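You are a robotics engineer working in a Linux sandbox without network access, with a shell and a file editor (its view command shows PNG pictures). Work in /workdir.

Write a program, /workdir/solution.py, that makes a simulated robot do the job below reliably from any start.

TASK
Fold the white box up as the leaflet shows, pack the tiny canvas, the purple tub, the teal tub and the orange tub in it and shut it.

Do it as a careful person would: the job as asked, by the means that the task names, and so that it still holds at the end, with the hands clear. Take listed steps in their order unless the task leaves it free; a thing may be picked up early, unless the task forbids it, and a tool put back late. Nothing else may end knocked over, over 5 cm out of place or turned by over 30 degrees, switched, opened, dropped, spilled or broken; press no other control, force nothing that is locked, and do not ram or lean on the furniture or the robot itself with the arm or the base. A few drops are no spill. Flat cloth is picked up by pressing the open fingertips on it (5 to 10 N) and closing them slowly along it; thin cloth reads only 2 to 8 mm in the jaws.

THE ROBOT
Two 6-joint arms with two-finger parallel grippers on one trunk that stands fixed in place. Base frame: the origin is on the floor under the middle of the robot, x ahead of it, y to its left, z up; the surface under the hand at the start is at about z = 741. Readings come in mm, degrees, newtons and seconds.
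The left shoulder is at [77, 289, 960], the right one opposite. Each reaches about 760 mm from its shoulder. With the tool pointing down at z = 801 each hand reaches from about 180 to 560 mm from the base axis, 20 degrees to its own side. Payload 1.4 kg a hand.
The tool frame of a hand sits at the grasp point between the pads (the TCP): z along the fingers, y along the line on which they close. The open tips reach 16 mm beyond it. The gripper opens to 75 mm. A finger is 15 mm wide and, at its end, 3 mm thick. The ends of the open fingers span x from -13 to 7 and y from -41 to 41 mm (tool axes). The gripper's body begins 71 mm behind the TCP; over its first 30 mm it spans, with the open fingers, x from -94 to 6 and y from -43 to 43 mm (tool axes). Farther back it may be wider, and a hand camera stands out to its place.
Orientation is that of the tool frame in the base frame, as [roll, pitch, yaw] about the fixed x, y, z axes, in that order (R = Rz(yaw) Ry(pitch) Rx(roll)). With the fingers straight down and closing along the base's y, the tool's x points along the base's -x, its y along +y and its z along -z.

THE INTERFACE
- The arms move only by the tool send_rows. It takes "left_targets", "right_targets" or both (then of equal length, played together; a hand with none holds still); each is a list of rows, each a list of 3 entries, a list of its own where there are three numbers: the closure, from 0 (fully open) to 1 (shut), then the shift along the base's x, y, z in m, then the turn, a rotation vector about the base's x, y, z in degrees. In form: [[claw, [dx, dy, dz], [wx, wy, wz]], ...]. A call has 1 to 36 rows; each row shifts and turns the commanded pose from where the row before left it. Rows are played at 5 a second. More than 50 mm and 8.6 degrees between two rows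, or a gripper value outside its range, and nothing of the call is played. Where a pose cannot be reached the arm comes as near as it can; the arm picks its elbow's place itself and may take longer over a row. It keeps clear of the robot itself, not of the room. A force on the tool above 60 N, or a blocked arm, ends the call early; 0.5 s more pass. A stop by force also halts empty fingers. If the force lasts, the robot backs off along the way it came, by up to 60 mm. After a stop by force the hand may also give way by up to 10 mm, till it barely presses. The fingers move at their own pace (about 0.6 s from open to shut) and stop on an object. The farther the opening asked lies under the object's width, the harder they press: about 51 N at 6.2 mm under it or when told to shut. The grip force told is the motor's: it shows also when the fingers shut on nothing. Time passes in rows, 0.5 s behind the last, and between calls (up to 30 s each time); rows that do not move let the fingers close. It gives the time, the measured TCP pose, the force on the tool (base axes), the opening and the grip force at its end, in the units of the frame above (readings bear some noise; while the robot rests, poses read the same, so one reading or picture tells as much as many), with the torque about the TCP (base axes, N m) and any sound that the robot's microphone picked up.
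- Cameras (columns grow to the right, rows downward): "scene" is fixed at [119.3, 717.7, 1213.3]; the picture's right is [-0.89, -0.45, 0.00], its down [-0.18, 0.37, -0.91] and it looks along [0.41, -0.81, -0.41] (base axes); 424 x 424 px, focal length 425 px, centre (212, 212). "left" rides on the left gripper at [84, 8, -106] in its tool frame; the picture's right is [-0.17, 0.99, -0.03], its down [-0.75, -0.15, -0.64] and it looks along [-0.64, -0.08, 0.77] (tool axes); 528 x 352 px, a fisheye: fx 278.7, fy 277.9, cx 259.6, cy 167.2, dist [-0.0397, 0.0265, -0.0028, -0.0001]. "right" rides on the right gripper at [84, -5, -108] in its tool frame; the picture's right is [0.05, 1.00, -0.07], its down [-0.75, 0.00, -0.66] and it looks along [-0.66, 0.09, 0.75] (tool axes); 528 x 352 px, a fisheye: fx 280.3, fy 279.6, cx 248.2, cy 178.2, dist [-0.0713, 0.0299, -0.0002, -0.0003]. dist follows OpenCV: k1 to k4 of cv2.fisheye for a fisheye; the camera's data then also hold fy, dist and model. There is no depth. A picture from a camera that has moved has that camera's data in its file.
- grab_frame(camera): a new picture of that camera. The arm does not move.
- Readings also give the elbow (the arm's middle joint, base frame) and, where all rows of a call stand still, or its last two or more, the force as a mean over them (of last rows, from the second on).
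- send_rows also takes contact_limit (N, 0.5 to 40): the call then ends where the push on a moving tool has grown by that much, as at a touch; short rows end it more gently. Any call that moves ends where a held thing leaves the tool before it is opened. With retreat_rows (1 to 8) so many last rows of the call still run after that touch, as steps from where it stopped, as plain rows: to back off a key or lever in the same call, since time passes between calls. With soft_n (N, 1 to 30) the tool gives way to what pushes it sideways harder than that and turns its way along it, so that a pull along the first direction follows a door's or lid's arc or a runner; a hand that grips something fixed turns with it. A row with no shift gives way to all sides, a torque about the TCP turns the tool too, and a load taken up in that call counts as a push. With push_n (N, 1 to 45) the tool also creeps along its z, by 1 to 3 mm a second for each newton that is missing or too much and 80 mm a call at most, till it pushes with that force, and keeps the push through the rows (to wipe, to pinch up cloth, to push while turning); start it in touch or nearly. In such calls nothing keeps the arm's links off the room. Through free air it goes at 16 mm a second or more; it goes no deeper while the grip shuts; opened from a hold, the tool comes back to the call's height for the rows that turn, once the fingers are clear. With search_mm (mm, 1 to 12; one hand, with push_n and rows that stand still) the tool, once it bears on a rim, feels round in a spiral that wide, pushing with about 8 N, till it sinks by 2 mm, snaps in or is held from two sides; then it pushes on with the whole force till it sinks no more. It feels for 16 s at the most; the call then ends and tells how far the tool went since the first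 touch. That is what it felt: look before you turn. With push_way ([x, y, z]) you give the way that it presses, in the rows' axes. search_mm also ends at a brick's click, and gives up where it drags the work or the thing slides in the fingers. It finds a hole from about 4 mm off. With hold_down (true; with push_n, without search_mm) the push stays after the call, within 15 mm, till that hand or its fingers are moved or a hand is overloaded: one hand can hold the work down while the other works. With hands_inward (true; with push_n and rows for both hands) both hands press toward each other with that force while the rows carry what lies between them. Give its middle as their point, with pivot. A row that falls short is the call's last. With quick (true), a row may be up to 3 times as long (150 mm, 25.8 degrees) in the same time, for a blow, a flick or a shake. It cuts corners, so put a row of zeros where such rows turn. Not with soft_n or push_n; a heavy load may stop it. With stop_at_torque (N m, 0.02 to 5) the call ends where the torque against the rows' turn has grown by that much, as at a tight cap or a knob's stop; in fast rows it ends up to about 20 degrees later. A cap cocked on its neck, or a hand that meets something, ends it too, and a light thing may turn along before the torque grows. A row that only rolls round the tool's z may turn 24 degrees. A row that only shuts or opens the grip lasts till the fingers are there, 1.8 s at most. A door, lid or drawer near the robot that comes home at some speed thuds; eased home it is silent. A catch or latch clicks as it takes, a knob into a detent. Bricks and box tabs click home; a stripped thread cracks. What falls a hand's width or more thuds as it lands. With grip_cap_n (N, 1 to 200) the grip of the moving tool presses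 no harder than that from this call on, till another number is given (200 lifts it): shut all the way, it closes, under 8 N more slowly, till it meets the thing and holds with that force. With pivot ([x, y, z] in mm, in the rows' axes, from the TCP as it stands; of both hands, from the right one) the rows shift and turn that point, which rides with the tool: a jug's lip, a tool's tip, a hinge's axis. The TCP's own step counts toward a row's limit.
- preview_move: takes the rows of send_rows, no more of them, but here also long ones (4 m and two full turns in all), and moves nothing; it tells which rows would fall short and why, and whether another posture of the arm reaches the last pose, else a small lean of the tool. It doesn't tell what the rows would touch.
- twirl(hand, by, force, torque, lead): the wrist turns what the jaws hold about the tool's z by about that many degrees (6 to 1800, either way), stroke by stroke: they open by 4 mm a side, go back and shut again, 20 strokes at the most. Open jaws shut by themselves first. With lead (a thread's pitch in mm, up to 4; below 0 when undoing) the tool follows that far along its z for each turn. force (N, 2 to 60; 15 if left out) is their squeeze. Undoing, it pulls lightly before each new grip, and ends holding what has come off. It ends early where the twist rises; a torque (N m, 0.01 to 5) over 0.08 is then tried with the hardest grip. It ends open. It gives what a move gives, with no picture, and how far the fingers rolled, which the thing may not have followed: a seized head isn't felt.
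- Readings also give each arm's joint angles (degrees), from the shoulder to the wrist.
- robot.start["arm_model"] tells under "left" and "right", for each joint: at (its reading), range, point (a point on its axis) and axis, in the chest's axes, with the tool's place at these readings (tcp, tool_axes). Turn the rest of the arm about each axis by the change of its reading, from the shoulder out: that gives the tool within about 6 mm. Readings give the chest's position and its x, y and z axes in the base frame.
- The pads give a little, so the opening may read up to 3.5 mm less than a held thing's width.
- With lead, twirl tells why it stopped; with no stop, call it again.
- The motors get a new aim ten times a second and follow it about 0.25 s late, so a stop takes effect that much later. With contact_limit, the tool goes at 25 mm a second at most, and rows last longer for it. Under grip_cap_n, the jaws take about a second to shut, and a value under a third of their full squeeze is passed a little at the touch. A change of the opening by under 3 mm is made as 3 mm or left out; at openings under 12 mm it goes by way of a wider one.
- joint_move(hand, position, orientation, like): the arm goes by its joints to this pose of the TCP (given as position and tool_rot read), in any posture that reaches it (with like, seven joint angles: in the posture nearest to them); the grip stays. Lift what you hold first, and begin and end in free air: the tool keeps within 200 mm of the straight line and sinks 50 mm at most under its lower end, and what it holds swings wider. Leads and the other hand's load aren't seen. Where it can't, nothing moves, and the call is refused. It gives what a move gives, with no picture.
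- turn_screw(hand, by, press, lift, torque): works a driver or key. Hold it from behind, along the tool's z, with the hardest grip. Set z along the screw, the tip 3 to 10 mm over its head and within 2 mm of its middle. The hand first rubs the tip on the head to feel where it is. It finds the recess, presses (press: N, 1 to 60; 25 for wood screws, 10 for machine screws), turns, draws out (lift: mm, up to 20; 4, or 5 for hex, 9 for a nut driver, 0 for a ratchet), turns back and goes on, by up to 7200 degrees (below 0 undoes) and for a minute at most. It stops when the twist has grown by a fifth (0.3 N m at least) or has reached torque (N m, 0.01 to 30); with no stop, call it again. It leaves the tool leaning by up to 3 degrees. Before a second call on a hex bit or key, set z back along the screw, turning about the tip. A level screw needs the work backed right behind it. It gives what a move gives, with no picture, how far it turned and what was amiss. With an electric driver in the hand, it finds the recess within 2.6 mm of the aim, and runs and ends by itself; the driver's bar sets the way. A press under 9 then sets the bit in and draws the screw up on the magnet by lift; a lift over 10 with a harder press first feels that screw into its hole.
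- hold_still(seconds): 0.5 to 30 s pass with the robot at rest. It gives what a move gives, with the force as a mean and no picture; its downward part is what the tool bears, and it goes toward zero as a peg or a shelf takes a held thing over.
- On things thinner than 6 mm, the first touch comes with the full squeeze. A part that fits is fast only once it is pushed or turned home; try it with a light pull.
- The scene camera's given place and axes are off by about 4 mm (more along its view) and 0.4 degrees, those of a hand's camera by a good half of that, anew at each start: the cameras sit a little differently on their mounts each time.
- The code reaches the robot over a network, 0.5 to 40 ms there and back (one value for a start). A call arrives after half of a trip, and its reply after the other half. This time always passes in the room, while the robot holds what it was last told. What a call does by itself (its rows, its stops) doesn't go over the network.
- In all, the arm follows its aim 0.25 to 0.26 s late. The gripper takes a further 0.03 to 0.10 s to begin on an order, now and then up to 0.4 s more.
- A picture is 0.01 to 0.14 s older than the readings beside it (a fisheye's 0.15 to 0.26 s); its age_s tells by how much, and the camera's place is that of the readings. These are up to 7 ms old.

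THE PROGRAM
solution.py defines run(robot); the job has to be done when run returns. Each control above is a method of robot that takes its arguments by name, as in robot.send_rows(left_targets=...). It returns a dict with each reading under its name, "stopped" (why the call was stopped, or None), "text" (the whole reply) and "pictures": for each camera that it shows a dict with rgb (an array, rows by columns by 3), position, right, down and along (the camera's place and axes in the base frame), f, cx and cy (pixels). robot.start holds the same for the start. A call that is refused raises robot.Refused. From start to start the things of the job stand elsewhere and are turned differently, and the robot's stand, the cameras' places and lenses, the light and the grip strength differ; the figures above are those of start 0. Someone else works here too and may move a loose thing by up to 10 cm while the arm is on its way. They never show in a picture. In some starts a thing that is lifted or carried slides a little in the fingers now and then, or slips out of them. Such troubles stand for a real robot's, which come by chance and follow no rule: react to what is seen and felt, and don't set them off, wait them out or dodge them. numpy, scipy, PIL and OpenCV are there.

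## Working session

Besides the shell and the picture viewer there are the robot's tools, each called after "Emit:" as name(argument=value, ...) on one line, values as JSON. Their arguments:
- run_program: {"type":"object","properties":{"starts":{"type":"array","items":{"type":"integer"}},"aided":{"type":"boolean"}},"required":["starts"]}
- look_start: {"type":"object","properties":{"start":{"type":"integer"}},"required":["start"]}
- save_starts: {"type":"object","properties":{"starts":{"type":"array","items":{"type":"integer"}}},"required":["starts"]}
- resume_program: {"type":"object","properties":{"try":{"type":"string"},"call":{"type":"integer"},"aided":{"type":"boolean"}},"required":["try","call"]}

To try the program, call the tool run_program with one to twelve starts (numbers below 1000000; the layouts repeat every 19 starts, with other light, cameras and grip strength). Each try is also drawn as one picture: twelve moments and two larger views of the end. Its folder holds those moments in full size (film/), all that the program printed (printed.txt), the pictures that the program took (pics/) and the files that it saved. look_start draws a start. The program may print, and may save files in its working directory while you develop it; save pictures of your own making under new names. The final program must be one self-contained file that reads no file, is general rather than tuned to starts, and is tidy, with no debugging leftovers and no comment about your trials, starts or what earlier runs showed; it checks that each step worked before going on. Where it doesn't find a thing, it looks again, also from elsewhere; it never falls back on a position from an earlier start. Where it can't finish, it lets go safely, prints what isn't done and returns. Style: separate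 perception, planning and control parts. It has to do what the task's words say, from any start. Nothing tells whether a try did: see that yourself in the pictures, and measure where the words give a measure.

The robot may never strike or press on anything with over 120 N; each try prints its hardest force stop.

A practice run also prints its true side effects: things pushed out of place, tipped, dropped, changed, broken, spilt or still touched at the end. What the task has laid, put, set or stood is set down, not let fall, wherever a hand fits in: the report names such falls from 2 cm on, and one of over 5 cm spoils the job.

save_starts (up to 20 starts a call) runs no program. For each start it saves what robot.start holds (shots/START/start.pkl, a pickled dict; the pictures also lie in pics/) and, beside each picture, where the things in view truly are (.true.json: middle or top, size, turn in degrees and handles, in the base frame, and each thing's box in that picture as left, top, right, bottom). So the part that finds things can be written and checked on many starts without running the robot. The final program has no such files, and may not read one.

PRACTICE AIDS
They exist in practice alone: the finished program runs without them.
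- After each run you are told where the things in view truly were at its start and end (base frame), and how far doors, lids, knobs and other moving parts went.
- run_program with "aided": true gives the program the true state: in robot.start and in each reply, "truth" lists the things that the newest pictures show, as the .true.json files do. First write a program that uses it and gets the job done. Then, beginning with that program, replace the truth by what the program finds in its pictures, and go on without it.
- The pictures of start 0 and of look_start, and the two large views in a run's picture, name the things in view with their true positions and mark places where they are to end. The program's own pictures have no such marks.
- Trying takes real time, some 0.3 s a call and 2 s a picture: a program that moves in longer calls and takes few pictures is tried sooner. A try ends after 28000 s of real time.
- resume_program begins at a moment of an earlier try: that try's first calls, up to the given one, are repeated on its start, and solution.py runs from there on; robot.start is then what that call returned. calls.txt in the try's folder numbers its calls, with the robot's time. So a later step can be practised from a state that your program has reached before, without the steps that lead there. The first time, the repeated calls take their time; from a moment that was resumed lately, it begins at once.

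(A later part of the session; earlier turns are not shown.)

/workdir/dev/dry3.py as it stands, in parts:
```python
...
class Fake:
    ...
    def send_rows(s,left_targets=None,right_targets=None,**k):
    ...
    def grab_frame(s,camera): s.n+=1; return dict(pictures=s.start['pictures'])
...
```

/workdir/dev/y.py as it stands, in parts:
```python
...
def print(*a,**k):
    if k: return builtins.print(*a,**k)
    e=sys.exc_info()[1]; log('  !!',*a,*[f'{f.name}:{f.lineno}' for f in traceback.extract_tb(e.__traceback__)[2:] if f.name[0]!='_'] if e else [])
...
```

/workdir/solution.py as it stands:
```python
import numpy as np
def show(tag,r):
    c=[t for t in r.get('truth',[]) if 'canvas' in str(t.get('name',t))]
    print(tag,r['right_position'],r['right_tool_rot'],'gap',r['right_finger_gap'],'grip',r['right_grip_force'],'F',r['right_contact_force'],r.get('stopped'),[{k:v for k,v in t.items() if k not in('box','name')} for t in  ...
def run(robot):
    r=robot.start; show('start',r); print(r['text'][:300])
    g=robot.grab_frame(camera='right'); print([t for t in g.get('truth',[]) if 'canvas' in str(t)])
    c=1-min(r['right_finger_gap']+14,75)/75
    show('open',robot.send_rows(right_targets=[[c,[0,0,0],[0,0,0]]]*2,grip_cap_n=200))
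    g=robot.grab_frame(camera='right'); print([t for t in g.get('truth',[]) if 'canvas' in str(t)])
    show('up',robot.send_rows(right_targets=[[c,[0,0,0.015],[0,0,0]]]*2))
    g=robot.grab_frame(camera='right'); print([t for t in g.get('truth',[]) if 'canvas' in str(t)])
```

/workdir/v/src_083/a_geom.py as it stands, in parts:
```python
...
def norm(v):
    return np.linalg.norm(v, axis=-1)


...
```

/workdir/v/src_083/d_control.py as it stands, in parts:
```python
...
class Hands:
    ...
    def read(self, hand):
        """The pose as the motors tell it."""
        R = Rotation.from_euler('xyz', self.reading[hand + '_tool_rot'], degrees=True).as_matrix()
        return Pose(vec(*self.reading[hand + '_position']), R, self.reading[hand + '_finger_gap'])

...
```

Emit:
resume_program(try="084_start68", call=533, aided=true)

```text
start 68: the program ran to its end; ended at 902 s after 5 calls; force stops 0; side effects: kit canvas is still touched; picture: runs/085_start68/film.png
truly, at the start (base frame, mm): white box middle [379.0, 136.0, 748.0], turned -178.0 degrees; tiny canvas middle [520.0, -329.0, 756.0], turned -7.0 degrees; white box inside top [380.0, 135.0, 749.0], turned -178.0 degrees; purple tub middle [561.0, 151.0, 763.0], turned 79.0 degrees; teal tub middle [564.0, -135.0, 763.0], turned 59.0 degrees; orange tub middle [572.0, 44.0, 763.0], turned -57.0 degrees; white box right side middle [267.0, 133.0, 748.0], turned to -0.0 degrees (shut 90.0, open 0.0); white box right lid wing middle [283.0, -78.0, 748.0], turned to 0.0 degrees (shut 90.0, open 0.0); white box lid flap middle [388.0, -170.0, 748.0], turned to 0.0 degrees (shut 90.0, open 0.0); white box lid middle [385.0, -72.0, 748.0], turned to 0.0 degrees (shut 90.0, open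 0.0); white box right back ear middle [271.0, 28.0, 748.0], turned to 0.0 degrees (shut 90.0, open 0.0); white box back wall middle [382.0, 30.0, 748.0], turned to -0.0 degrees (shut 90.0, open 0.0); white box right front ear middle [265.0, 239.0, 748.0], turned to -0.0 degrees (shut 90.0, open 0.0); white box front wall middle [376.0, 242.0, 748.0], turned to -0.0 degrees (shut 90.0, open 0.0); white box wall top middle [376.0, 270.0, 748.0], turned to -0.0 degrees (shut 90.0, open 0.0); white box left side middle [492.0, 139.0, 748.0], turned to -0.0 degrees (shut 90.0, open 0.0)
truly, at the end (base frame, mm): white box middle [392.0, 63.0, 748.0], turned -180.0 degrees; tiny canvas middle [416.0, 39.0, 787.0], turned -1.0 degrees; white box inside top [392.0, 62.0, 749.0], turned -180.0 degrees; purple tub middle [567.0, 224.0, 763.0], turned 87.0 degrees; teal tub middle [590.0, -137.0, 763.0], turned 59.0 degrees; orange tub middle [590.0, 104.0, 763.0], turned -50.0 degrees; white box left back ear middle [451.0, -14.0, 774.0], turned to 87.8 degrees (shut 90.0, open 0.0); white box left side middle [478.0, 64.0, 774.0], turned to 89.1 degrees (shut 90.0, open 0.0); white box back wall middle [393.0, -39.0, 762.0], turned to 30.9 degrees (shut 90.0, open 0.0); white box right back ear middle [334.0, -14.0, 774.0], turned to 90.6 degrees (shut 90.0, open 0.0); white box inner wall middle [392.0, 138.0, 775.0], turned to 94.8 degrees (shut 90.0, open 0.0); white box wall top middle [392.0, 141.0, 800.0], turned to 84.4 degrees (shut 90.0, open 0.0); white box left front ear middle [449.0, 141.0, 774.0], turned to 89.6 degrees (shut 90.0, open 0.0); white box front wall middle [391.0, 143.0, 774.0], turned to 89.5 degrees (shut 90.0, open 0.0); white box right side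 middle [306.0, 63.0, 774.0], turned to 89.9 degrees (shut 90.0, open 0.0); white box right front ear middle [335.0, 140.0, 774.0], turned to 89.6 degrees (shut 90.0, open 0.0)
truly, parts that move: white box right side turns from 90 (shut) to 0 (open) degrees: -0 at the start, -0 to 153 on the way, 89.9 at the end; white box right lid wing turns from 90 (shut) to 0 (open) degrees: 0 at the start, 0 to 163.8 on the way, 90 at the end; white box lid flap turns from 90 (shut) to 0 (open) degrees: 0 at the start, 0 to 118.5 on the way, 61.8 at the end; white box lid turns from 90 (shut) to 0 (open) degrees: 0 at the start, -50.9 to 17.2 on the way, -2.4 at the end; white box right back ear turns from 90 (shut) to 0 (open) degrees: 0 at the start, -28.9 to 164.7 on the way, 90.6 at the end; white box back wall turns from 90 (shut) to 0 (open) degrees: -0 at the start, -3 to 90.6 on the way, 30.9 at the end; white box right front ear turns from 90 (shut) to 0 (open) degrees: -0 at the start, -28.1 to 157.5 on the way, 89.6 at the end; white box front wall turns from 90 (shut) to 0 (open) degrees: -0 at the start, -0.5 to 90.5 on the way, 89.5 at the end
start [417.3, 36.3, 772.6] [179.8, 12.1, -177.2] gap 52.7 grip 15.3 F [3.5, 1.8, 1.0] None [{'centre': [417.0, 33.0, 758.0], 'size': [74.0, 53.0, 18.0], 'yaw': 0.0, 'tilt': 0, 'foot_top_z': [749.0, 767.0]}]
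t: 899.4
left_position: [346.1, 381.0, 923.1]
left_tool_rot: [178.8, 16.1, 158.6]
left_contact_force: [1.9, 0.4, -0.2]
left_torque: [-0.01, 0.02, -0.02]
left_finger_gap: 75.0
left_grip_force: 0.1
left_joint angles: [-15.7, 2.0, 0.0, 114.8, 49.5, 81.4, -35.8]
left_elbow: [88.0, 307.9, 1224.0]
right_p
[{'name': 'tiny canvas', 'centre': [417.0, 33.0, 758.0], 'size': [74.0, 53.0, 18.0], 'yaw': 0.0, 'tilt': 0, 'foot_top_z': [749.0, 767.0]}]
open [418.0, 35.9, 772.9] [179.8, 12.1, -177.3] gap 66.7 grip 0.0 F [-1.5, -0.4, 0.1] None [{'centre': [416.0, 40.0, 759.0], 'size': [74.0, 53.0, 18.0], 'yaw': -1.0, 'tilt': 0, 'foot_top_z': [750.0, 768.0]}]
[{'name': 'tiny canvas', 'centre': [416.0, 40.0, 759.0], 'size': [74.0, 53.0, 18.0], 'yaw': -1.0, 'tilt': 0, 'foot_top_z': [750.0, 768.0]}]
up [416.6, 35.5, 801.2] [179.9, 12.0, -177.2] gap 66.7 grip 0.1 F [-2.1, -2.2, 0.0] None [{'centre': [416.0, 39.0, 787.0], 'size': [74.0, 53.0, 18.0], 'yaw': -1.0, 'tilt': 0, 'foot_top_z': [778.0, 797.0]}]
[{'name': 'tiny canvas', 'centre': [416.0, 39.0, 787.0], 'size': [74.0, 53.0, 18.0], 'yaw': -1.0, 'tilt': 0, 'foot_top_z': [778.0, 797.0]}]
```

```bash
cd /workdir/runs && grep -h "  tiny " 0[5-8]*/log.txt | wc -l; grep "  tiny " 0[5-8]*/log.txt | grep "TILT\|e-\?[0-9][0-9]\|,-\?[0-9][0-9]*[0-9] *$" | sed 's/_start/:/; s/\/log.txt//' | cut -c1-120 | head -20; grep -n "def _cy\|Carrier.carry\|_carry" -A3 ../dev/y.py | head -24 | cut -c1-260
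```

```text
165
064:2:  tiny r24 589,-73>612,-184 c2 off 8,6,1 e-8,-6 TILT90
065:2:  tiny r24 589,-73>612,-184 c2 off -22,113,0 e15,0
068:21:  tiny r24 591,-74>400,36 c2 off 189,-109,3 e17,6
081:40:  tiny r24 587,-71>395,38 c2 off 193,-109,1 e15,4
082:54:  tiny r0 486,-45>480,-388 c0 off -22,291,0 e10,19
083:40:  tiny r24 588,-71>389,30 c2 off 17,0,4 e-17,0 TILT90
30:_carry=Carrier.carry
31-def _c(J,P):
32:    n=P.name; was=J.world.things[n].p; _carry(J,P); t=true_place(J,n)
33-    log(f"  {n[:4]} {P.hand[0]}{np.degrees(np.arccos(-P.take.R[2,2])):.0f} {I(was[:2])}>{I(P.goal.p[:2])} c{P.cost:.0f} off {I(t.p-P.goal.p)} e{I((J.world.things[n].p-t.p)[:2])}",*[f"TILT{J.robot.items[n]['tilt']}"]*(J.robot.items[n]['tilt']>3))
34:Carrier.carry=_c
35-def save_state(J,name):
36-    W=J.world; r=J.robot; B=lambda b:b and (b.origin,b.yaw,b.angles)
37-    D=dict(step=name,n=r.n,errors={h:J.arms[h].errors for h in HANDS},scene=J.hands.scene_errors,sent={h:tuple(J.hands.sent[h]) for h in HANDS},box=B(W.box),work=B(J.work),table=W.table and W.table.__dict__,
```

```bash
cd /workdir/dev && for rs in 83:40 64:2 81:40 68:21 82:54; do r=${rs%:*}; s=${rs#*:}; echo "== $rs"; d=../runs/$(printf %03d $r)_start$s; grep -n "tiny\|^pack\|^make_room" $d/log.txt | cut -c1-100 | tr '\n' '|'; echo; done; ./tr 83 40 510 530 | cut -c1-100
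```

```text
== 83:40
3:make_room #36 t74|77:pack #503 t850|79:  tiny r24 588,-71>389,30 c2 off 17,0,4 e-17,0 TILT90|
== 64:2
3:make_room #33 t68|4:  tiny r24 589,-73>612,-184 c2 off 8,6,1 e-8,-6 TILT90|
== 81:40
3:make_room #36 t76|94:pack #549 t950|96:  tiny r24 587,-71>395,38 c2 off 193,-109,1 e15,4|97:  tiny r36 603,-67>395,38 c4 off -2,0,4 e9,-9|98:  tiny r0 402,30>395,38 c0 off -2,0,4 e0,1|
== 68:21
3:make_room #36 t69|112:pack #729 t1209|114:  tiny r24 591,-74>400,36 c2 off 189,-109,3 e17,6|115:  tiny r36 606,-67>400,36 c4 off -2,-1,6 e3,-1|
== 82:54
3:make_room #36 t71|6:  tiny r0 486,-45>480,-388 c0 off -22,291,0 e10,19|7:  tiny r0 468,-78>468,-388 c0 off -29,261,0 e-1,1|8:  tiny r0 438,-126>444,-388 c0 off -1,1,0 e1,-1|
#510 travel r 256,-151,58 184,-122,57 g75.0/75 f0 F-2,-1,0 
#512 approach r 262,-145,39 189,-117,39 g75.0/75 f0 F-4,-1,1 
#513 settle r 263,-145,38 190,-116,37 g75.0/75 f0 F-2,-2,-1 
#514 approach r 271,-137,9 198,-108,7 g75.0/75 f0 F5,0,2 
#515 settle r 267,-137,7 195,-109,5 g74.8/75 f0 F4,-3,8 
#516 settle r 267,-137,7 194,-108,5 g74.8/75 f0 F0,-4,8 
#517 settle r 267,-137,7 194,-108,4 g74.8/75 f0 F-1,-6,8 
#518 carry r 233,-123,5 216,-116,5 g16.0/0 f16 F-1,-3,9 
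#519 carry r 236,-127,23 218,-120,23 g16.4/0 f0 F3,1,-1 
#520 travel r 27,-37,24 28,-18,24 g16.0/0 f16 F0,-1,0 
#521 approach r 27,-37,16 27,-18,16 g16.0/0 f16 F0,0,0 
#522 settle r 29,-38,13 29,-19,13 g16.0/0 f15 F-2,-2,1 
#523 approach r 27,-38,7 27,-19,7 g16.0/0 f16 F0,0,0 
#524 settle r 29,-38,6 29,-19,6 g16.0/0 f15 F-1,-1,0 
#525 carry r 29,-44,5 29,-11,5 g29.8/30 f0 F-1,-1,0 
#526 carry r 7,-44,71 7,-11,71 g29.8/30 f0 F2,3,-1 
#527 carry r 8,-66,72 8,11,72 g74.8/75 f0 F0,0,0 
#529 travel r 0,-475,153 -27,-403,153 g74.8/75 f0 F0,0,2 
#530 travel l 202,86,59 249,135,59 g64.9/64 f0 F-2,0,0 
```

```bash
cd /workdir/dev && ls ../runs/085_start68/pics/*.png | xargs -n1 basename | tr '\n' ' '; python3 - <<'E'
import cv2,numpy as np,glob
fs=sorted(glob.glob('../runs/085_start68/pics/*right.png'))[-3:]
cv2.imwrite('../v/s.png',cv2.resize(np.hstack([cv2.imread(f)[::-1,::-1][90:270,130:350] for f in fs]),None,fx=2,fy=2,interpolation=cv2.INTER_CUBIC))
E
```

```text
582_right.png 584_right.png 586_right.png 
```

View /workdir/v/s.png

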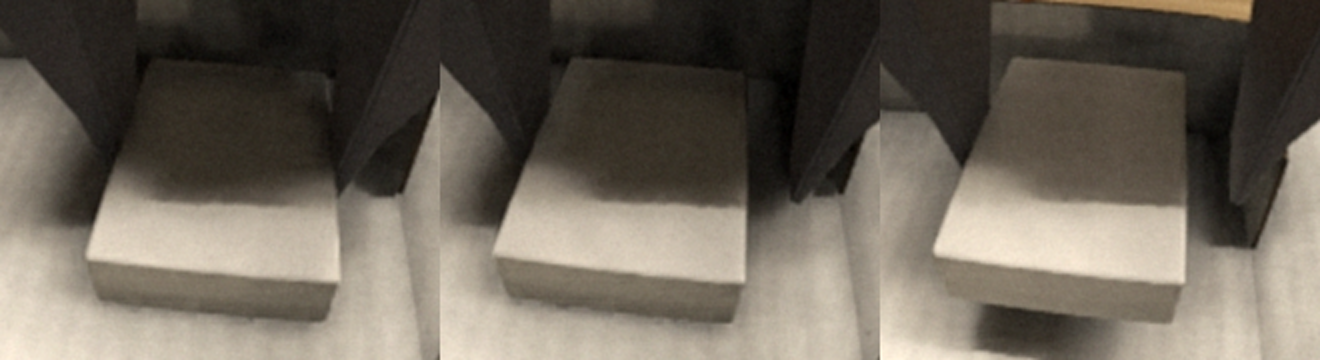

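```bash
cd /workdir && cat > /tmp/e0.py <<'E'
import numpy as np
class X:
    def __init__(s,robot): s.r=robot; s.c=1
    def go(s,tag,gap=None,d=(0,0,0),w=(0,0,0),n=1,rest=1,**k):
        if gap is not None: s.c=1-gap/75
        r=s.r.send_rows(right_targets=[[s.c,[x/1000/n for x in d],[x/n for x in w]]]*n+[[s.c,[0,0,0],[0,0,0]]]*rest,**k)
        c=[t for t in r.get('truth',[]) if 'canvas' in t['name']]
        print(tag,[round(x) for x in r['right_position']],'g',r['right_finger_gap'],'Fz',r['right_contact_force'][2],r.get('stopped') or '',[(t['centre'],t['yaw'],t['tilt']) for t in c])
E
cat /tmp/e0.py - > solution.py <<'E'
def run(robot):
    x=X(robot)
    x.go('open',67,grip_cap_n=200)
    x.go('up',d=(0,0,20),n=2)
    x.go('feel',0,rest=5,grip_cap_n=8)
    x.go('down',d=(0,0,-20),n=2)
    x.go('open',67,grip_cap_n=200)
    x.go('up',d=(0,0,8))
    x.go('down',d=(0,0,-8))
    for k in range(3):
        x.go('press',d=(0,0,-2-2*k))
        x.go('up',d=(0,0,10+2*k))
        x.go('down',d=(0,0,-8))
E
```

```text
(no output)
```

Emit:
resume_program(try="084_start68", call=533, aided=true)

```text
start 68: the program ran to its end; ended at 917 s after 16 calls; force stops 0; side effects: the hand isn't clear of kit box; picture: runs/086_start68/film.png
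truly, at the start (base frame, mm): white box middle [379.0, 136.0, 748.0], turned -178.0 degrees; tiny canvas middle [520.0, -329.0, 756.0], turned -7.0 degrees; white box inside top [380.0, 135.0, 749.0], turned -178.0 degrees; purple tub middle [561.0, 151.0, 763.0], turned 79.0 degrees; teal tub middle [564.0, -135.0, 763.0], turned 59.0 degrees; orange tub middle [572.0, 44.0, 763.0], turned -57.0 degrees; white box right side middle [267.0, 133.0, 748.0], turned to -0.0 degrees (shut 90.0, open 0.0); white box right lid wing middle [283.0, -78.0, 748.0], turned to 0.0 degrees (shut 90.0, open 0.0); white box lid flap middle [388.0, -170.0, 748.0], turned to 0.0 degrees (shut 90.0, open 0.0); white box lid middle [385.0, -72.0, 748.0], turned to 0.0 degrees (shut 90.0, open 0.0); white box right back ear middle [271.0, 28.0, 748.0], turned to 0.0 degrees (shut 90.0, open 0.0); white box back wall middle [382.0, 30.0, 748.0], turned to -0.0 degrees (shut 90.0, open 0.0); white box right front ear middle [265.0, 239.0, 748.0], turned to -0.0 degrees (shut 90.0, open 0.0); white box front wall middle [376.0, 242.0, 748.0], turned to -0.0 degrees (shut 90.0, open 0.0); white box wall top middle [376.0, 270.0, 748.0], turned to -0.0 degrees (shut 90.0, open 0.0); white box left side middle [492.0, 139.0, 748.0], turned to -0.0 degrees (shut 90.0, open 0.0)
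truly, at the end (base frame, mm): white box middle [392.0, 63.0, 748.0], turned -180.0 degrees; tiny canvas middle [415.0, 41.0, 758.0], turned -1.0 degrees; white box inside top [392.0, 62.0, 749.0], turned -180.0 degrees; purple tub middle [567.0, 224.0, 763.0], turned 87.0 degrees; teal tub middle [590.0, -137.0, 763.0], turned 59.0 degrees; orange tub middle [590.0, 104.0, 763.0], turned -50.0 degrees; white box left back ear middle [451.0, -14.0, 774.0], turned to 87.8 degrees (shut 90.0, open 0.0); white box left side middle [478.0, 64.0, 774.0], turned to 89.1 degrees (shut 90.0, open 0.0); white box back wall middle [393.0, -39.0, 762.0], turned to 30.9 degrees (shut 90.0, open 0.0); white box right back ear middle [334.0, -14.0, 774.0], turned to 90.5 degrees (shut 90.0, open 0.0); white box inner wall middle [392.0, 138.0, 775.0], turned to 94.8 degrees (shut 90.0, open 0.0); white box front wall middle [391.0, 143.0, 774.0], turned to 89.5 degrees (shut 90.0, open 0.0); white box wall top middle [392.0, 141.0, 800.0], turned to 84.4 degrees (shut 90.0, open 0.0); white box right side middle [306.0, 63.0, 774.0], turned to 89.9 degrees (shut 90.0, open 0.0); white box right front ear middle [335.0, 140.0, 774.0], turned to 89.6 degrees (shut 90.0, open 0.0); white box lid middle [393.0, -128.0, 811.0], turned to -2.7 degrees (shut 90.0, open 0.0)
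truly, parts that move: white box right side turns from 90 (shut) to 0 (open) degrees: -0 at the start, -0 to 89.9 on the way, 89.9 at the end; white box right lid wing turns from 90 (shut) to 0 (open) degrees: 0 at the start, 0 to 0 on the way, 0 at the end; white box lid flap turns from 90 (shut) to 0 (open) degrees: 0 at the start, 0 to 0 on the way, 0 at the end; white box lid turns from 90 (shut) to 0 (open) degrees: 0 at the start, -2.7 to 0 on the way, -2.7 at the end; white box right back ear turns from 90 (shut) to 0 (open) degrees: 0 at the start, 0 to 90.6 on the way, 90.5 at the end; white box back wall turns from 90 (shut) to 0 (open) degrees: -0 at the start, -0 to 30.9 on the way, 30.9 at the end; white box right front ear turns from 90 (shut) to 0 (open) degrees: -0 at the start, -0 to 89.6 on the way, 89.6 at the end; white box front wall turns from 90 (shut) to 0 (open) degrees: -0 at the start, -0 to 89.5 on the way, 89.5 at the end
open [418, 36, 773] g 66.7 Fz 0.0  [([416.0, 40.0, 759.0], -1.0, 0)]
up [417, 35, 791] g 66.7 Fz -0.4  [([415.0, 39.0, 777.0], -1.0, 0)]
feel [418, 35, 793] g 53.3 Fz -0.4  [([416.0, 33.0, 779.0], -1.0, 0)]
down [418, 36, 774] g 53.3 Fz -0.5  [([416.0, 33.0, 760.0], -1.0, 0)]
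open [418, 36, 774] g 67.3 Fz 0.7  [([416.0, 40.0, 760.0], -2.0, 0)]
up [418, 35, 779] g 67.3 Fz -1.0  [([415.0, 39.0, 764.0], -2.0, 0)]
down [418, 36, 773] g 67.3 Fz 1.1  [([416.0, 40.0, 759.0], -2.0, 0)]
press [418, 36, 772] g 67.3 Fz 2.0  [([416.0, 40.0, 758.0], -2.0, 0)]
up [417, 36, 778] g 67.3 Fz -0.8  [([415.0, 39.0, 764.0], -2.0, 0)]
down [418, 36, 774] g 67.3 Fz 0.9  [([416.0, 40.0, 760.0], -2.0, 0)]
press [418, 36, 771] g 67.3 Fz 3.5  [([416.0, 40.0, 759.0], -2.0, 3)]
up [417, 35, 780] g 67.3 Fz -1.7  [([415.0, 40.0, 765.0], -2.0, 0)]
down [418, 36, 775] g 67.3 Fz 0.3  [([416.0, 41.0, 761.0], -2.0, 0)]
press [418, 38, 771] g 67.3 Fz 2.9  [([416.0, 42.0, 761.0], -2.0, 6)]
up [417, 38, 780] g 67.3 Fz -0.2  [([416.0, 41.0, 758.0], -1.0, 0)]
down [418, 37, 775] g 67.3 Fz 0.2  [([415.0, 41.0, 758.0], -1.0, 0)]
```

```bash
cd /workdir && cat > /tmp/e0.py <<'E'
import numpy as np
class X:
    def __init__(s,robot): s.r=robot; s.c=0; s.last=None
    def go(s,tag,gap=None,d=(0,0,0),w=(0,0,0),n=1,rest=1,**k):
        if gap is not None: s.c=1-gap/75
        r=s.r.send_rows(right_targets=[[s.c,[x/1000/n for x in d],[x/n for x in w]]]*n+[[s.c,[0,0,0],[0,0,0]]]*rest,**k)
        c=[t for t in r.get('truth',[]) if 'canvas' in t['name']]; s.last=r; s.t=c[0] if c else None
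        if tag: print(tag,[round(x) for x in r['right_position']],'g',r['right_finger_gap'],'Fz',r['right_contact_force'][2],r.get('stopped') or '',[(t['centre'],t['yaw'],t['tilt']) for t in c])
E
cat /tmp/e0.py - > solution.py <<'E'
def run(robot):
    x=X(robot); robot.grab_frame(camera='right'); x.go('start'); z0=x.t['centre'][2]; h=0
    for cap in (18,7,40):
        out=[]
        for dz in (0,0,1,2,3,4,5,6,7,3,1,-1,-2,-3):
            x.go('',d=(0,0,dz-h)); h=dz
            x.go('',0,rest=5,grip_cap_n=cap); g=x.last['right_finger_gap']; z=x.last['right_position'][2]
            x.go('',d=(0,0,15),rest=5); x.go('',d=(0,0,-15))
            x.go('',67,grip_cap_n=200); x.go('',d=(0,0,10))
            stuck=x.t['centre'][2]>z0+2; n=0
            while x.t['centre'][2]>z0+2 and n<4:
                n+=1; x.go('',d=(0,0,-18-h),n=3); x.go('',d=(0,0,18+h))
            x.go('',d=(0,0,-10)); out.append(f'{z:.0f}'+'*'*n)
        print(cap,g,*out)
E
```

```text
(no output)
```

Emit:
resume_program(try="084_start68", call=526, aided=true)

```text
start 68: the program ran to its end; ended at 1274 s after 300 calls; force stops 0; side effects: the hand isn't clear of kit canvas; picture: runs/087_start68/film.png
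truly, at the start (base frame, mm): white box middle [379.0, 136.0, 748.0], turned -178.0 degrees; tiny canvas middle [520.0, -329.0, 756.0], turned -7.0 degrees; white box inside top [380.0, 135.0, 749.0], turned -178.0 degrees; purple tub middle [561.0, 151.0, 763.0], turned 79.0 degrees; teal tub middle [564.0, -135.0, 763.0], turned 59.0 degrees; orange tub middle [572.0, 44.0, 763.0], turned -57.0 degrees; white box right side middle [267.0, 133.0, 748.0], turned to -0.0 degrees (shut 90.0, open 0.0); white box right lid wing middle [283.0, -78.0, 748.0], turned to 0.0 degrees (shut 90.0, open 0.0); white box lid flap middle [388.0, -170.0, 748.0], turned to 0.0 degrees (shut 90.0, open 0.0); white box lid middle [385.0, -72.0, 748.0], turned to 0.0 degrees (shut 90.0, open 0.0); white box right back ear middle [271.0, 28.0, 748.0], turned to 0.0 degrees (shut 90.0, open 0.0); white box back wall middle [382.0, 30.0, 748.0], turned to -0.0 degrees (shut 90.0, open 0.0); white box right front ear middle [265.0, 239.0, 748.0], turned to -0.0 degrees (shut 90.0, open 0.0); white box front wall middle [376.0, 242.0, 748.0], turned to -0.0 degrees (shut 90.0, open 0.0); white box wall top middle [376.0, 270.0, 748.0], turned to -0.0 degrees (shut 90.0, open 0.0); white box left side middle [492.0, 139.0, 748.0], turned to -0.0 degrees (shut 90.0, open 0.0)
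truly, at the end (base frame, mm): white box middle [392.0, 63.0, 748.0], turned -180.0 degrees; tiny canvas middle [492.0, -388.0, 756.0], turned -10.0 degrees; white box inside top [392.0, 62.0, 749.0], turned -180.0 degrees; purple tub middle [567.0, 224.0, 763.0], turned 87.0 degrees; teal tub middle [590.0, -137.0, 763.0], turned 59.0 degrees; orange tub middle [590.0, 104.0, 763.0], turned -50.0 degrees; white box lid flap middle [394.0, -194.0, 869.0], turned to 61.8 degrees (shut 90.0, open 0.0); white box wall top middle [392.0, 141.0, 800.0], turned to 84.4 degrees (shut 90.0, open 0.0); white box left lid wing middle [475.0, -120.0, 831.0], turned to 92.0 degrees (shut 90.0, open 0.0); white box right front ear middle [335.0, 140.0, 774.0], turned to 89.6 degrees (shut 90.0, open 0.0); white box front wall middle [391.0, 143.0, 774.0], turned to 89.5 degrees (shut 90.0, open 0.0); white box lid middle [393.0, -128.0, 811.0], turned to -2.4 degrees (shut 90.0, open 0.0); white box inner wall middle [392.0, 138.0, 775.0], turned to 94.8 degrees (shut 90.0, open 0.0); white box left front ear middle [449.0, 141.0, 774.0], turned to 89.6 degrees (shut 90.0, open 0.0); white box right lid wing middle [311.0, -122.0, 831.0], turned to 90.0 degrees (shut 90.0, open 0.0); white box right side middle [306.0, 63.0, 774.0], turned to 89.9 degrees (shut 90.0, open 0.0)
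truly, parts that move: white box right side turns from 90 (shut) to 0 (open) degrees: -0 at the start, -0 to 153 on the way, 89.9 at the end; white box right lid wing turns from 90 (shut) to 0 (open) degrees: 0 at the start, 0 to 163.8 on the way, 90 at the end; white box lid flap turns from 90 (shut) to 0 (open) degrees: 0 at the start, 0 to 118.5 on the way, 61.8 at the end; white box lid turns from 90 (shut) to 0 (open) degrees: 0 at the start, -50.9 to 17.2 on the way, -2.4 at the end; white box right back ear turns from 90 (shut) to 0 (open) degrees: 0 at the start, -28.9 to 164.7 on the way, 90.6 at the end; white box back wall turns from 90 (shut) to 0 (open) degrees: -0 at the start, -3 to 90.6 on the way, 30.9 at the end; white box right front ear turns from 90 (shut) to 0 (open) degrees: -0 at the start, -28.1 to 157.5 on the way, 89.6 at the end; white box front wall turns from 90 (shut) to 0 (open) degrees: -0 at the start, -0.5 to 90.5 on the way, 89.5 at the end
start [494, -389, 767] g 75.0 Fz 0.4  [([494.0, -388.0, 756.0], -11.0, 0)]
18 53.0 767* 766 766 769 770 770 772 773 773 770 767* 766 766 764
7 53.0 765 766 768 769 770 770 771 773 774 770 768 766 764 764
40 52.4 765 766 767 768 770 771 772 772 773 770 768 766 766 764
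```

```bash
cd /workdir/dev && grep -h "purp" ../runs/0*_start{9,28,47}/log.txt | cut -c1-80 | sort | uniq | head -12; sed -n 1,138p ../src/b_arm.py | grep -n "def reaches" -B22 -A14; sed -n 1,75p ../src/g_plan.py; ./mk y.py <(echo "TRUTH=False; UNTIL='make_room'")
```

```text
  purp l50 753,263>600,-136 c5 off 10,-8,0 e3,-2
  purp l50 756,262>492,56 c5 off 3,-2,2 e-1,0
  purp l53 751,263>600,-136 c5 off -1,1,0 e3,-2
  purp r24 494,54>564,-232 c2 off 1,-2,0 e-1,2
  purp r24 603,-136>417,97 c2 off -1,-5,0 e2,4
45-        R = R @ rot_z(self.side * q[5]) @ DOWN
46-        return (wrist + R @ self.WRIST_TO_TCP, R, np.array([self.base, shoulder, elbow, knuckle, wrist, wrist]),
47-                np.array([-self.side * Z, pitch_axis, pitch_axis, pitch_axis, tilt_axis, roll_axis]))
48-
49-    def joints(self, p, R):
50-        """The joint angles for a pose; beyond the arm's length the elbow comes out past its limit."""
51-        wrist = p - R @ self.WRIST_TO_TCP - self.base
52-        azimuth = atan2(wrist[1], wrist[0])
53-        M = rot_z(-azimuth) @ R @ DOWN
54-        tilt, pitch, roll = np.degrees(np.arcsin(np.clip(-M[1, 2], -1, 1))), atan2(M[0, 2], M[2, 2]), atan2(M[1, 0], M[1, 1])
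55-        out, up = np.hypot(*wrist[:2]) - 20 + self.DROP * sin(pitch), wrist[2] + self.DROP * cos(pitch)
56-        fore = norm(self.FORE)
57-        bend = np.degrees(np.arccos(np.clip((out ** 2 + up ** 2 - self.UPPER ** 2 - fore ** 2) / (2 * self.UPPER * fore), -1, 1)))
58-        shoulder = atan2(out, up) - atan2(fore * sin(bend), self.UPPER + fore * cos(bend))
59-        elbow = bend + atan2(self.FORE[2], self.FORE[0])
60-        return vec(-self.side * azimuth, shoulder, elbow, pitch - shoulder - elbow + 180, 90 + self.side * tilt, self.side * roll)
61-
62-    def margin(self, p, R):
63-        """How many degrees the tightest joint has left at a pose; those of a nearly straight elbow count for little."""
64-        q = self.joints(p, R)
65-        return float(min(np.minimum(q - self.LIMITS[:, 0], self.LIMITS[:, 1] - q).min(), 1 + (q[2] - 14) ** 2 / 150))
66-
67:    def reaches(self, pose, margin=1.0):
68-        return self.margin(*self.nominal(pose.p, pose.R)) > margin
69-
70-    def raised(self, pose, height):
71-        """A pose moved up, with the tool leaning outward as far as the arm's length asks for it."""
72-        pose, azimuth = shifted(pose, Z * height), self.azimuth(pose.p)
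73-        leaning = (turned(pose, tip_of(pose), vec(sin(azimuth), -cos(azimuth), 0) * lean) for lean in range(0, 25, 4))
74-        return next((pose for pose in leaning if self.reaches(pose, 2.7)), pose)
75-
76-    def azimuth(self, p):
77-        return atan2(p[1] - self.base[1], p[0] - self.base[0])
78-
79-    def loaded_joints(self, p, R, aim=None):
80-        """The joint angles for a pose, and the torques (N m) on two wrist joints: of weight, and of a missed aim."""
81-        q = self.joints(p, R)


# ======================================================================================== planning

MAST = 110.0  # a hand stays ahead of the robot's mast


def capsule_gap(a, b):
    return (segment_distance(a[:, None, :3], a[:, None, 3:6], b[:, :3], b[:, 3:6]) - a[:, None, 6] - b[:, 6]).min()


def body_gap(capsules):
    points = np.linspace(capsules[:, :3], capsules[:, 3:6], 5)
    height = np.maximum(np.maximum(BODY[1] - points[..., 2], points[..., 2] - BODY[2]), 0)
    return (np.hypot(np.maximum(points[..., 0] - BODY[0], 0), height) - capsules[:, 6]).min()


def point_gap(capsules, points):
    along, to = capsules[:, 3:6] - capsules[:, :3], points[:, None] - capsules[:, :3]
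    part = np.clip((to * along).sum(-1) / ((along * along).sum(-1) + 1e-9), 0, 1)
    return (norm(to - part[..., None] * along) - capsules[:, 6]).min(initial=99.0)


def lowest(capsules):
    return (np.minimum(capsules[:, 2], capsules[:, 5]) - capsules[:, 6]).min()


class Space:
    """The room that one hand has, between the robot itself, the table and what stands on it."""

    def __init__(self, hands, hand, obstacles, level, load=None, alone=False):
        self.arm, self.obstacles, self.level, self.load = hands.arms[hand], obstacles, level, load
        other = hands.arms[OTHER[hand]]
        poses = [rest_pose(other, level)] if alone else [hands.aim(OTHER[hand]), hands.pose(OTHER[hand])]
        self.other = np.vstack([other.own_bulk(pose) for pose in poses])
        self.shoulder = np.r_[self.arm.base[:2], 900, self.arm.base[:2], 1030, 72][None]

    def freedom(self, pose):
        """How far a pose is from the joints' limits, the robot's body and its other arm; below 0 it can't be had."""
        asked = Pose(*self.arm.nominal(pose.p, pose.R, 2), pose.gap)
        capsules = self.arm.capsules(asked)
        return min(capsule_gap(capsules, self.other) - 5, capsule_gap(capsules[:12], self.shoulder), body_gap(capsules) - 3,
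                   (self.arm.margin(asked.p, asked.R) - 1) * 10)

    def clearance(self, pose):
        """How far the arm, without its fingers, stays from the things on the table."""
        return point_gap(self.arm.capsules(pose)[6:], self.obstacles)

    def fit(self, pose):
        """The room for a hand at work, whose fingers may come close to things."""
        return min(self.freedom(pose), point_gap(self.arm.capsules(pose)[:6], self.obstacles) + 2, self.clearance(pose) - 4)

    def room(self, pose):
        """The room for a hand on its way, with what it holds."""
        capsules = self.arm.capsules(pose)
        load = [np.r_[np.tile(pose.p + pose.R @ self.load[:3], 2), self.load[3]]] if self.load is not None else []
        return min(self.freedom(pose), point_gap(np.vstack([capsules, *load]), self.obstacles) - 12, lowest(capsules) - self.level - 12,
                   capsules[:12, [0, 3]].min() - MAST)

    def joint_way(self, start, goal):
        first, last = self.arm.joints(start.p, start.R), self.arm.joints(goal.p, goal.R)
        count = int(max(norm(goal.p - start.p) / 35, abs(last - first).max() / 7, norm(turn_of(goal.R @ start.R.T)) / 7)) + 1
        return [Pose(*self.arm.chain(q)[:2], goal.gap) for q in np.linspace(first, last, count + 1)[1:]]

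    def way(self, start, goal):
        """Poses that lead up, across and down to the goal, and how much room they leave."""
        chance, arm, best = np.random.default_rng(0), self.arm, (None, -np.inf)
        for attempt in range(100):
            if attempt < 4:
                heights = [max(start.p[2], goal.p[2]) + 25 * attempt] * 2 if attempt else [start.p[2], goal.p[2]]
            else:
                heights = self.level + chance.uniform(85, 130 + 2 * attempt, 2)
            up, over = (arm.raised(pose, z - pose.p[2]) if z > pose.p[2] else pose for pose, z in zip((start, goal), heights))
            stops = []
            if attempt > 7 and attempt % 4:grep: ../runs/0*_start47/log.txt: No such file or directory
```

Emit:
run_program(starts=[66], aided=true)

```text
start 66: the program ran to its end; ended at 206 s after 111 calls; force stops 0; side effects: none; picture: runs/088_start66/film.png
truly, at the start (base frame, mm): white box middle [419.0, 12.0, 746.0], turned 170.0 degrees; tiny canvas middle [665.0, -50.0, 753.0], turned -134.0 degrees; white box inside top [419.0, 11.0, 747.0], turned 170.0 degrees; purple tub middle [759.0, 263.0, 759.0], turned 113.0 degrees; teal tub middle [639.0, 116.0, 759.0], turned -141.0 degrees; orange tub middle [629.0, 188.0, 759.0], turned 175.0 degrees; white box right back ear middle [291.0, -72.0, 746.0], turned to 0.0 degrees (shut 90.0, open 0.0); white box right side middle [309.0, 31.0, 746.0], turned to -0.0 degrees (shut 90.0, open 0.0); white box right lid wing middle [282.0, -179.0, 746.0], turned to 0.0 degrees (shut 90.0, open 0.0); white box right front ear middle [328.0, 136.0, 746.0], turned to -0.0 degrees (shut 90.0, open 0.0); white box back wall middle [401.0, -92.0, 746.0], turned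 to -0.0 degrees (shut 90.0, open 0.0); white box lid middle [384.0, -193.0, 746.0], turned to -0.0 degrees (shut 90.0, open 0.0); white box wall top middle [443.0, 144.0, 746.0], turned to -0.0 degrees (shut 90.0, open 0.0); white box front wall middle [438.0, 116.0, 746.0], turned to -0.0 degrees (shut 90.0, open 0.0); white box inner wall middle [447.0, 172.0, 746.0], turned to -0.0 degrees (shut 90.0, open 0.0); white box lid flap middle [367.0, -289.0, 746.0], turned to 0.0 degrees (shut 90.0, open 0.0)
truly, at the end (base frame, mm): white box middle [419.0, 12.0, 746.0], turned 170.0 degrees; tiny canvas middle [621.0, -185.0, 753.0], turned -168.0 degrees; white box inside top [419.0, 11.0, 747.0], turned 170.0 degrees; purple tub middle [560.0, -282.0, 759.0], turned 66.0 degrees; teal tub middle [579.0, 259.0, 759.0], turned -128.0 degrees; orange tub middle [629.0, 188.0, 759.0], turned 175.0 degrees; white box left lid wing middle [484.0, -214.0, 746.0], turned to 0.0 degrees (shut 90.0, open 0.0); white box lid flap middle [367.0, -289.0, 746.0], turned to -0.0 degrees (shut 90.0, open 0.0); white box left back ear middle [511.0, -111.0, 746.0], turned to 0.0 degrees (shut 90.0, open 0.0); white box lid middle [384.0, -193.0, 746.0], turned to 0.0 degrees (shut 90.0, open 0.0); white box back wall middle [401.0, -92.0, 746.0], turned to -0.0 degrees (shut 90.0, open 0.0); white box right lid wing middle [282.0, -179.0, 746.0], turned to -0.0 degrees (shut 90.0, open 0.0); white box inner wall middle [447.0, 171.0, 746.0], turned to -0.0 degrees (shut 90.0, open 0.0); white box left side middle [530.0, -8.0, 746.0], turned to 0.0 degrees (shut 90.0, open 0.0); white box right front ear middle [327.0, 136.0, 746.0], turned to 0.0 degrees (shut 90.0, open 0.0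); white box wall top middle [442.0, 144.0, 746.0], turned to -0.0 degrees (shut 90.0, open 0.0)
truly, parts that move: white box right back ear turns from 90 (shut) to 0 (open) degrees: 0 at the start, 0 to 0 on the way, 0 at the end; white box right side turns from 90 (shut) to 0 (open) degrees: -0 at the start, -0 to -0 on the way, 0 at the end; white box right lid wing turns from 90 (shut) to 0 (open) degrees: 0 at the start, 0 to 0 on the way, -0 at the end; white box right front ear turns from 90 (shut) to 0 (open) degrees: -0 at the start, -0 to -0 on the way, 0 at the end; white box back wall turns from 90 (shut) to 0 (open) degrees: -0 at the start, -0 to -0 on the way, -0 at the end; white box lid turns from 90 (shut) to 0 (open) degrees: -0 at the start, -0 to -0 on the way, 0 at the end; white box wall top turns from 90 (shut) to 0 (open) degrees: -0 at the start, -0 to -0 on the way, -0 at the end; white box front wall turns from 90 (shut) to 0 (open) degrees: -0 at the start, -0 to -0 on the way, 0 at the end
```

```bash
cd /workdir/dev && cut -c1-200 ../runs/088_start66/log.txt; ls ../runs/088_start66 | tr '\n' ' '; ls ../runs/084_start66/pics/*.png | xargs -n1 basename | sed -n '17,34p' | tr '\n' ' '; cat py; sed -n 35,52p y.py | cut -c1-330
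```

```text
look_round #0 t0
  work 385,65,745 box 417,13,745
make_room #36 t76
  teal l36 635,116>576,260 c4 off 0,0,0 e-1,0
  tiny r45 661,-50>612,-184 c4 off 7,0,0 e-6,0
  purp l50 751,262>492,56 c5 off 7,-2,2 e-3,0
  purp r24 495,54>552,-280 c2 off 6,-1,0 e-5,0
END #111 t206 real 159
calls.txt film film.png log.txt pics printed.txt shots.bin solution.py state_look_round.txt state_make_room.txt surveys.bin trace.txt 031_left.png 035_right.png 039_left.png 043_right.png 044_scene.png 048_left.png 071_left.png 075_right.png 092_right.png 096_left.png 105_left.png 106_right.png 107_scene.png 115_left.png 116_right.png 117_scene.png 125_left.png 126_right.png #!/bin/bash
# py: run stdin with p.py preloaded
cd /workdir/dev; (echo "exec(open('/workdir/dev/p.py').read())"; cat) > _tmp$$.py; python3 _tmp$$.py "$@"; rm _tmp$$.py
def save_state(J,name):
    W=J.world; r=J.robot; B=lambda b:b and (b.origin,b.yaw,b.angles)
    D=dict(step=name,n=r.n,errors={h:J.arms[h].errors for h in HANDS},scene=J.hands.scene_errors,sent={h:tuple(J.hands.sent[h]) for h in HANDS},box=B(W.box),work=B(J.work),table=W.table and W.table.__dict__,
           things={k:tuple(v) for k,v in W.things.items()},spy=dict(angles=r.angles,items=r.items,z=r.z,gauge=getattr(r,'gauge',None)),spybox=B(r.box))
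    open(f'state_{name}.txt','w').write(f'{r.n} '+base64.b64encode(zlib.compress(pickle.dumps(D))).decode())
def load_state(J,text):
    D=pickle.loads(zlib.decompress(base64.b64decode(text))); W=J.world; r=J.robot
    for h in HANDS: J.arms[h].errors=D['errors'][h]; J.hands.sent[h]=Pose(*D['sent'][h])
    J.hands.scene_errors=D['scene']; W.box=Box(*D['box']); J.work=Box(*D['work']); W.table=Table.__new__(Table); W.table.__dict__=D['table']; W.things={k:Place(*v) for k,v in D['things'].items()}
    r.__dict__.update(D['spy']); r.box=Box(*D['spybox']); r.n=D['n']; J.calibration=Calibration(J.hands,W.box); return D['step']
def print(*a,**k):
    if k: return builtins.print(*a,**k)
    e=sys.exc_info()[1]; log('  !!',*a,*[f'{f.name}:{f.lineno}' for f in traceback.extract_tb(e.__traceback__)[2:] if f.name[0]!='_'] if e else [])
def run(robot):
    _LOG.append(open('log.txt','w')); r=Spy(robot); r.g=open('surveys.bin','wb'); J=Job(r); r.J=J; t0=time.time(); steps=J.steps()
    global STATE
    if STATES: STATE=STATES[min(STATES,key=lambda t:abs(t-robot.start['t']))]
    if STATE: first=load_state(J,STATE); steps=steps[[s.__name__ for s in steps].index(first):]
```

```bash
cd /workdir/dev && python3 - <<'E'
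import re,glob,numpy as np,collections
D=collections.defaultdict(list); miss=collections.Counter()
for f in glob.glob('../runs/0[6-8]*/log.txt'):
    for m in re.finditer(r'  (\w{4}) ([lr])(\d+) (-?\d+),(-?\d+)>(-?\d+),(-?\d+) c\d+ off (-?\d+),(-?\d+),(-?\d+)',open(f).read()):
        n,h,lean=m[1],m[2],int(m[3]); g=np.array([int(m[6]),int(m[7])]); o=np.array([int(m[8]),int(m[9])])
        u=g-[77,289*(1 if h=='l' else -1)]; u=u/np.linalg.norm(u); k=(n=='tiny',lean)
        if np.linalg.norm(o)<30: D[k].append(o@u)
        else: miss[k]+=1
for k in sorted(D): print(k,len(D[k]),'miss',miss[k],'mean %.1f sd %.1f max %.0f'%(np.mean(D[k]),np.std(D[k]),max(D[k])))
E
```

```text
(False, 0) 128 miss 11 mean -1.3 sd 2.9 max 4
(False, 12) 12 miss 1 mean -3.3 sd 2.1 max 2
(False, 24) 119 miss 4 mean -1.2 sd 3.0 max 8
(False, 36) 47 miss 0 mean 0.1 sd 3.0 max 7
(False, 45) 21 miss 14 mean 6.1 sd 5.2 max 16
(False, 50) 16 miss 0 mean 2.4 sd 4.4 max 12
(False, 53) 2 miss 1 mean -8.0 sd 6.6 max -1
(True, 0) 43 miss 5 mean -0.9 sd 2.3 max 5
(True, 12) 29 miss 1 mean -0.5 sd 1.8 max 3
(True, 24) 40 miss 10 mean 0.2 sd 4.8 max 12
(True, 36) 4 miss 0 mean -1.0 sd 1.2 max 1
(True, 45) 14 miss 2 mean 2.5 sd 2.3 max 7
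```

```bash
cd /workdir/dev && python3 - <<'E'
import re,glob,numpy as np,collections
for f in sorted(glob.glob('../runs/0[7-8]*/log.txt')):
    o=[]
    for m in re.finditer(r'  (\w{4}) ([lr])(\d+) (-?\d+),(-?\d+)>(-?\d+),(-?\d+) c\d+ off (-?\d+),(-?\d+),(-?\d+) e(-?\d+),(-?\d+)',open(f).read()):
        v=list(map(int,m.groups()[2:]))
        if np.hypot(v[5],v[6])>=30: o.append(f'{m[1]} {m[2]}{v[0]} @{v[1]},{v[2]} true{v[3]+v[5]-v[1]:+},{v[4]+v[6]-v[2]:+} e{v[8]},{v[9]}')
    if o: print(f[8:-8].replace('_start',':'),' | '.join(o[:4]),len(o))
E
```

```text
072:27 tiny r0 @413,-262 true-59,-24 e4,-1 1
072:31 oran l0 @481,196 true+66,-21 e-13,3 | oran l0 @534,178 true+13,-3 e5,2 2
072:33 purp r12 @408,-389 true-77,+33 e4,-1 1
072:34 tiny r24 @528,-4 true+3,-1 e1,3 1
072:37 oran r0 @506,-339 true+11,-68 e1,-11 1
079:40 oran r45 @633,40 true+16,+79 e-12,-11 | oran l53 @637,108 true+12,+11 e4,-4 | oran r0 @576,-184 true-4,+15 e17,-4 3
079:41 teal l0 @568,155 true-40,+36 e-1,0 1
079:42 tiny r12 @552,-342 true+6,+206 e2,0 1
079:43 tiny r24 @612,-194 true-33,-87 e-1,-2 1
081:40 tiny r24 @587,-71 true+1,+0 e15,4 1
081:48 tiny r45 @628,-291 true-87,+27 e1,0 1
081:51 tiny r0 @490,-304 true-18,-92 e-1,1 1
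081:53 purp r45 @661,-50 true+16,+4 e-7,-3 | tiny r24 @530,-4 true-2,-2 e1,1 2
081:58 teal r0 @540,-293 true-49,-81 e5,2 1
082:43 tiny r24 @613,-195 true-75,-6 e-2,-1 1
082:53 purp r45 @661,-50 true+15,+5 e-7,-5 | purp r45 @669,-50 true-71,-293 e-10,0 | tiny r24 @531,-2 true-1,-2 e0,2 3
082:54 tiny r0 @486,-45 true-28,-52 e10,19 | tiny r0 @468,-78 true-29,-49 e-1,1 2
083:40 oran r24 @604,-172 true-20,-55 e11,0 1
083:54 purp l0 @499,36 true+27,-8 e5,2 1
083:61 teal r0 @567,-193 true-92,-9 e13,3 1
083:62 teal l24 @600,56 true+35,+41 e-6,3 1
```

```bash
cd /workdir/dev && cat p.py | cut -c1-250; cat sheet.py | cut -c1-250 | head -20; sed -n 14,24p y.py | cut -c1-300
```

```text
import glob,pickle,time,sys,json
for _f in sorted(glob.glob('/workdir/src/[a-z]_*.py')): exec(compile(open(_f).read(),_f,'exec'))
from sheet import load,tile,rundir
np.set_printoptions(precision=1,suppress=True,linewidth=220)
def hands_for(o,errors=None,sent=None):
    class R: start=o
    H=Hands(R)
    if sent: H.sent={h:Pose(*sent[h]) for h in HANDS}
    for h in errors or ():
        if h=='scene': H.scene_errors=errors[h]
        else: H.arms[h].errors=errors[h]
    return H
def view_of(s,errors=None): return View(s['cam'],s['pic'],hands_for(s['o'],errors or s.get('extra'),s.get('sent')))
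def short(n): return ''.join(w[0] for w in n.split()) if ' ' in n else n
def draw(v,box,k=1.5):
    im=cv2.resize(v.rgb[:,:,::-1],None,fx=k,fy=k,interpolation=cv2.INTER_CUBIC); e=Edges(v,box,2); o,t=e.found()
    for uv,w in zip(e.uv,t/e.weight): cv2.circle(im,tuple(((uv+.5)*k*16-8).astype(int)),16,(0,200,0) if w>.4 else (0,0,255),-1,cv2.LINE_AA,4)
    return im if v.name=='scene' else im[::-1,::-1].copy()
def start_of(i):
    d=pickle.load(open(f'/workdir/shots/{i}/start.pkl','rb')); T={}
    for c in ('scene','left','right'):
        for t in json.load(open(f'/workdir/shots/{i}/pics/000_{c}.true.json'))['things']: T[t['name']]=t
    return d,T
ALL=(0,1,2,4,5,7,9,10,13,15,16,17)
def surveyed(st):
    D=pickle.load(open(f'/tmp/sv{st}.pkl','rb')); b=Box(*D['box']); tb=Box(*D['true'][:2]); V=[view_of(s,D['E']) for s in D['S']]
    return V,b,D['T'],lambda p:b.at(*tb.local(vec(*p)))
def state_of(st,step):
    import zlib,base64
    return pickle.loads(zlib.decompress(base64.b64decode(open(f'{rundir(st)}/state_{step}.txt').read().split()[1])))
def unaided_views(st,ref,ks,errors):
    """views of an unaided run, with mounts and errors from an aided run of the same start"""
    from PIL import Image
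    f=open(rundir(ref)+'/shots.bin','rb'); S=[pickle.load(f) for _ in range(2)]; M={s['cam']:view_of(s).mount for s in S}; o=dict(S[0]['o']); P=[]
    for k in ks:
        j=glob.glob(f'{rundir(st)}/pics/{k:03d}_*.json')[0]; c=j.split('_')[-1][:-5]; p=json.load(open(j)); p['rgb']=np.array(Image.open(j[:-4]+'png').convert('RGB')); P.append((c,p))
        if c in M:
            R=np.c_[p['right'],p['down'],p['along']]@M[c][1].T; o[c+'_tool_rot']=Rotation.from_matrix(R).as_euler('xyz',degrees=True); o[c+'_position']=vec(*p['position'])-R@M[c][0]
    H=hands_for(o,errors); return [View(c,p,H) for c,p in P],H
import sys,pickle,cv2,numpy as np,glob
def load(run):
    d=rundir(run)
    if glob.glob(d+'/shots.pkl'): return pickle.load(open(d+'/shots.pkl','rb'))
    f=open(d+'/shots.bin','rb'); S=[]
    while True:
        try: S.append(pickle.load(f))
        except Exception: return S
def rundir(run):
    run=str(run); r,_,st=run.partition(':')
    if r=='last': r=max(int(s.split('/')[-1].split('_')[0]) for s in glob.glob('/workdir/runs/*'))
    return sorted(glob.glob(f'/workdir/runs/{int(r):03d}_start{st or "*"}'))[0]
def tile(ims,cols):
    H=max(i.shape[0] for i in ims);W=max(i.shape[1] for i in ims)
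    rows=(len(ims)+cols-1)//cols; out=np.zeros((rows*H,cols*W,3),np.uint8)
    for k,i in enumerate(ims): out[k//cols*H:k//cols*H+i.shape[0],k%cols*W:k%cols*W+i.shape[1]]=i
    return out
if __name__=='__main__':
    S=load(sys.argv[1]); sel=eval(sys.argv[2]) if len(sys.argv)>2 and sys.argv[2]!='all' else range(len(S)); sc=float(sys.argv[3]) if len(sys.argv)>3 else 1
    ims=[]
    bad=''
    try: _survey(J,hand,expected,*a,**k)
    except Trouble as e:
        bad=' LOST'
        if not TRUTH: log('  lost',J.robot.k); raise
    b,t=J.world.box,gauged(J); r=J.robot; A=lambda b,n:b.angles[n]+(n=='inner')*b.angles['top']
    pickle.dump(dict(k=r.k,hand=hand,expected=expected,before=getattr(J,'before',None),true=(t.origin,t.yaw,t.angles)),r.g); r.g.flush(); J.before=(t.origin,t.yaw,t.angles)
    log(f"  s{r.k} {I(t.origin[:2])}/{t.yaw:.0f} e{I((b.origin-t.origin)[:2])}",*[f"{short(n)}={A(t,n):.0f}"+(f"({A(b,n)-A(t,n):+.0f})" if abs(A(b,n)-A(t,n))>2.5 else '') for n in NAMES if n!='top' and (n in (expected or ()) or abs(A(b,n)-A(t,n))>6)],bad,*['TILT']*(r.tilt>3))
    if TRUTH: J.world.box=t.moved(b.origin,b.yaw) if norm(b.origin-t.origin)<4 and abs(b.yaw-t.yaw)<1.5 else t
    return J.world.box
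Worker.survey=_sv
```

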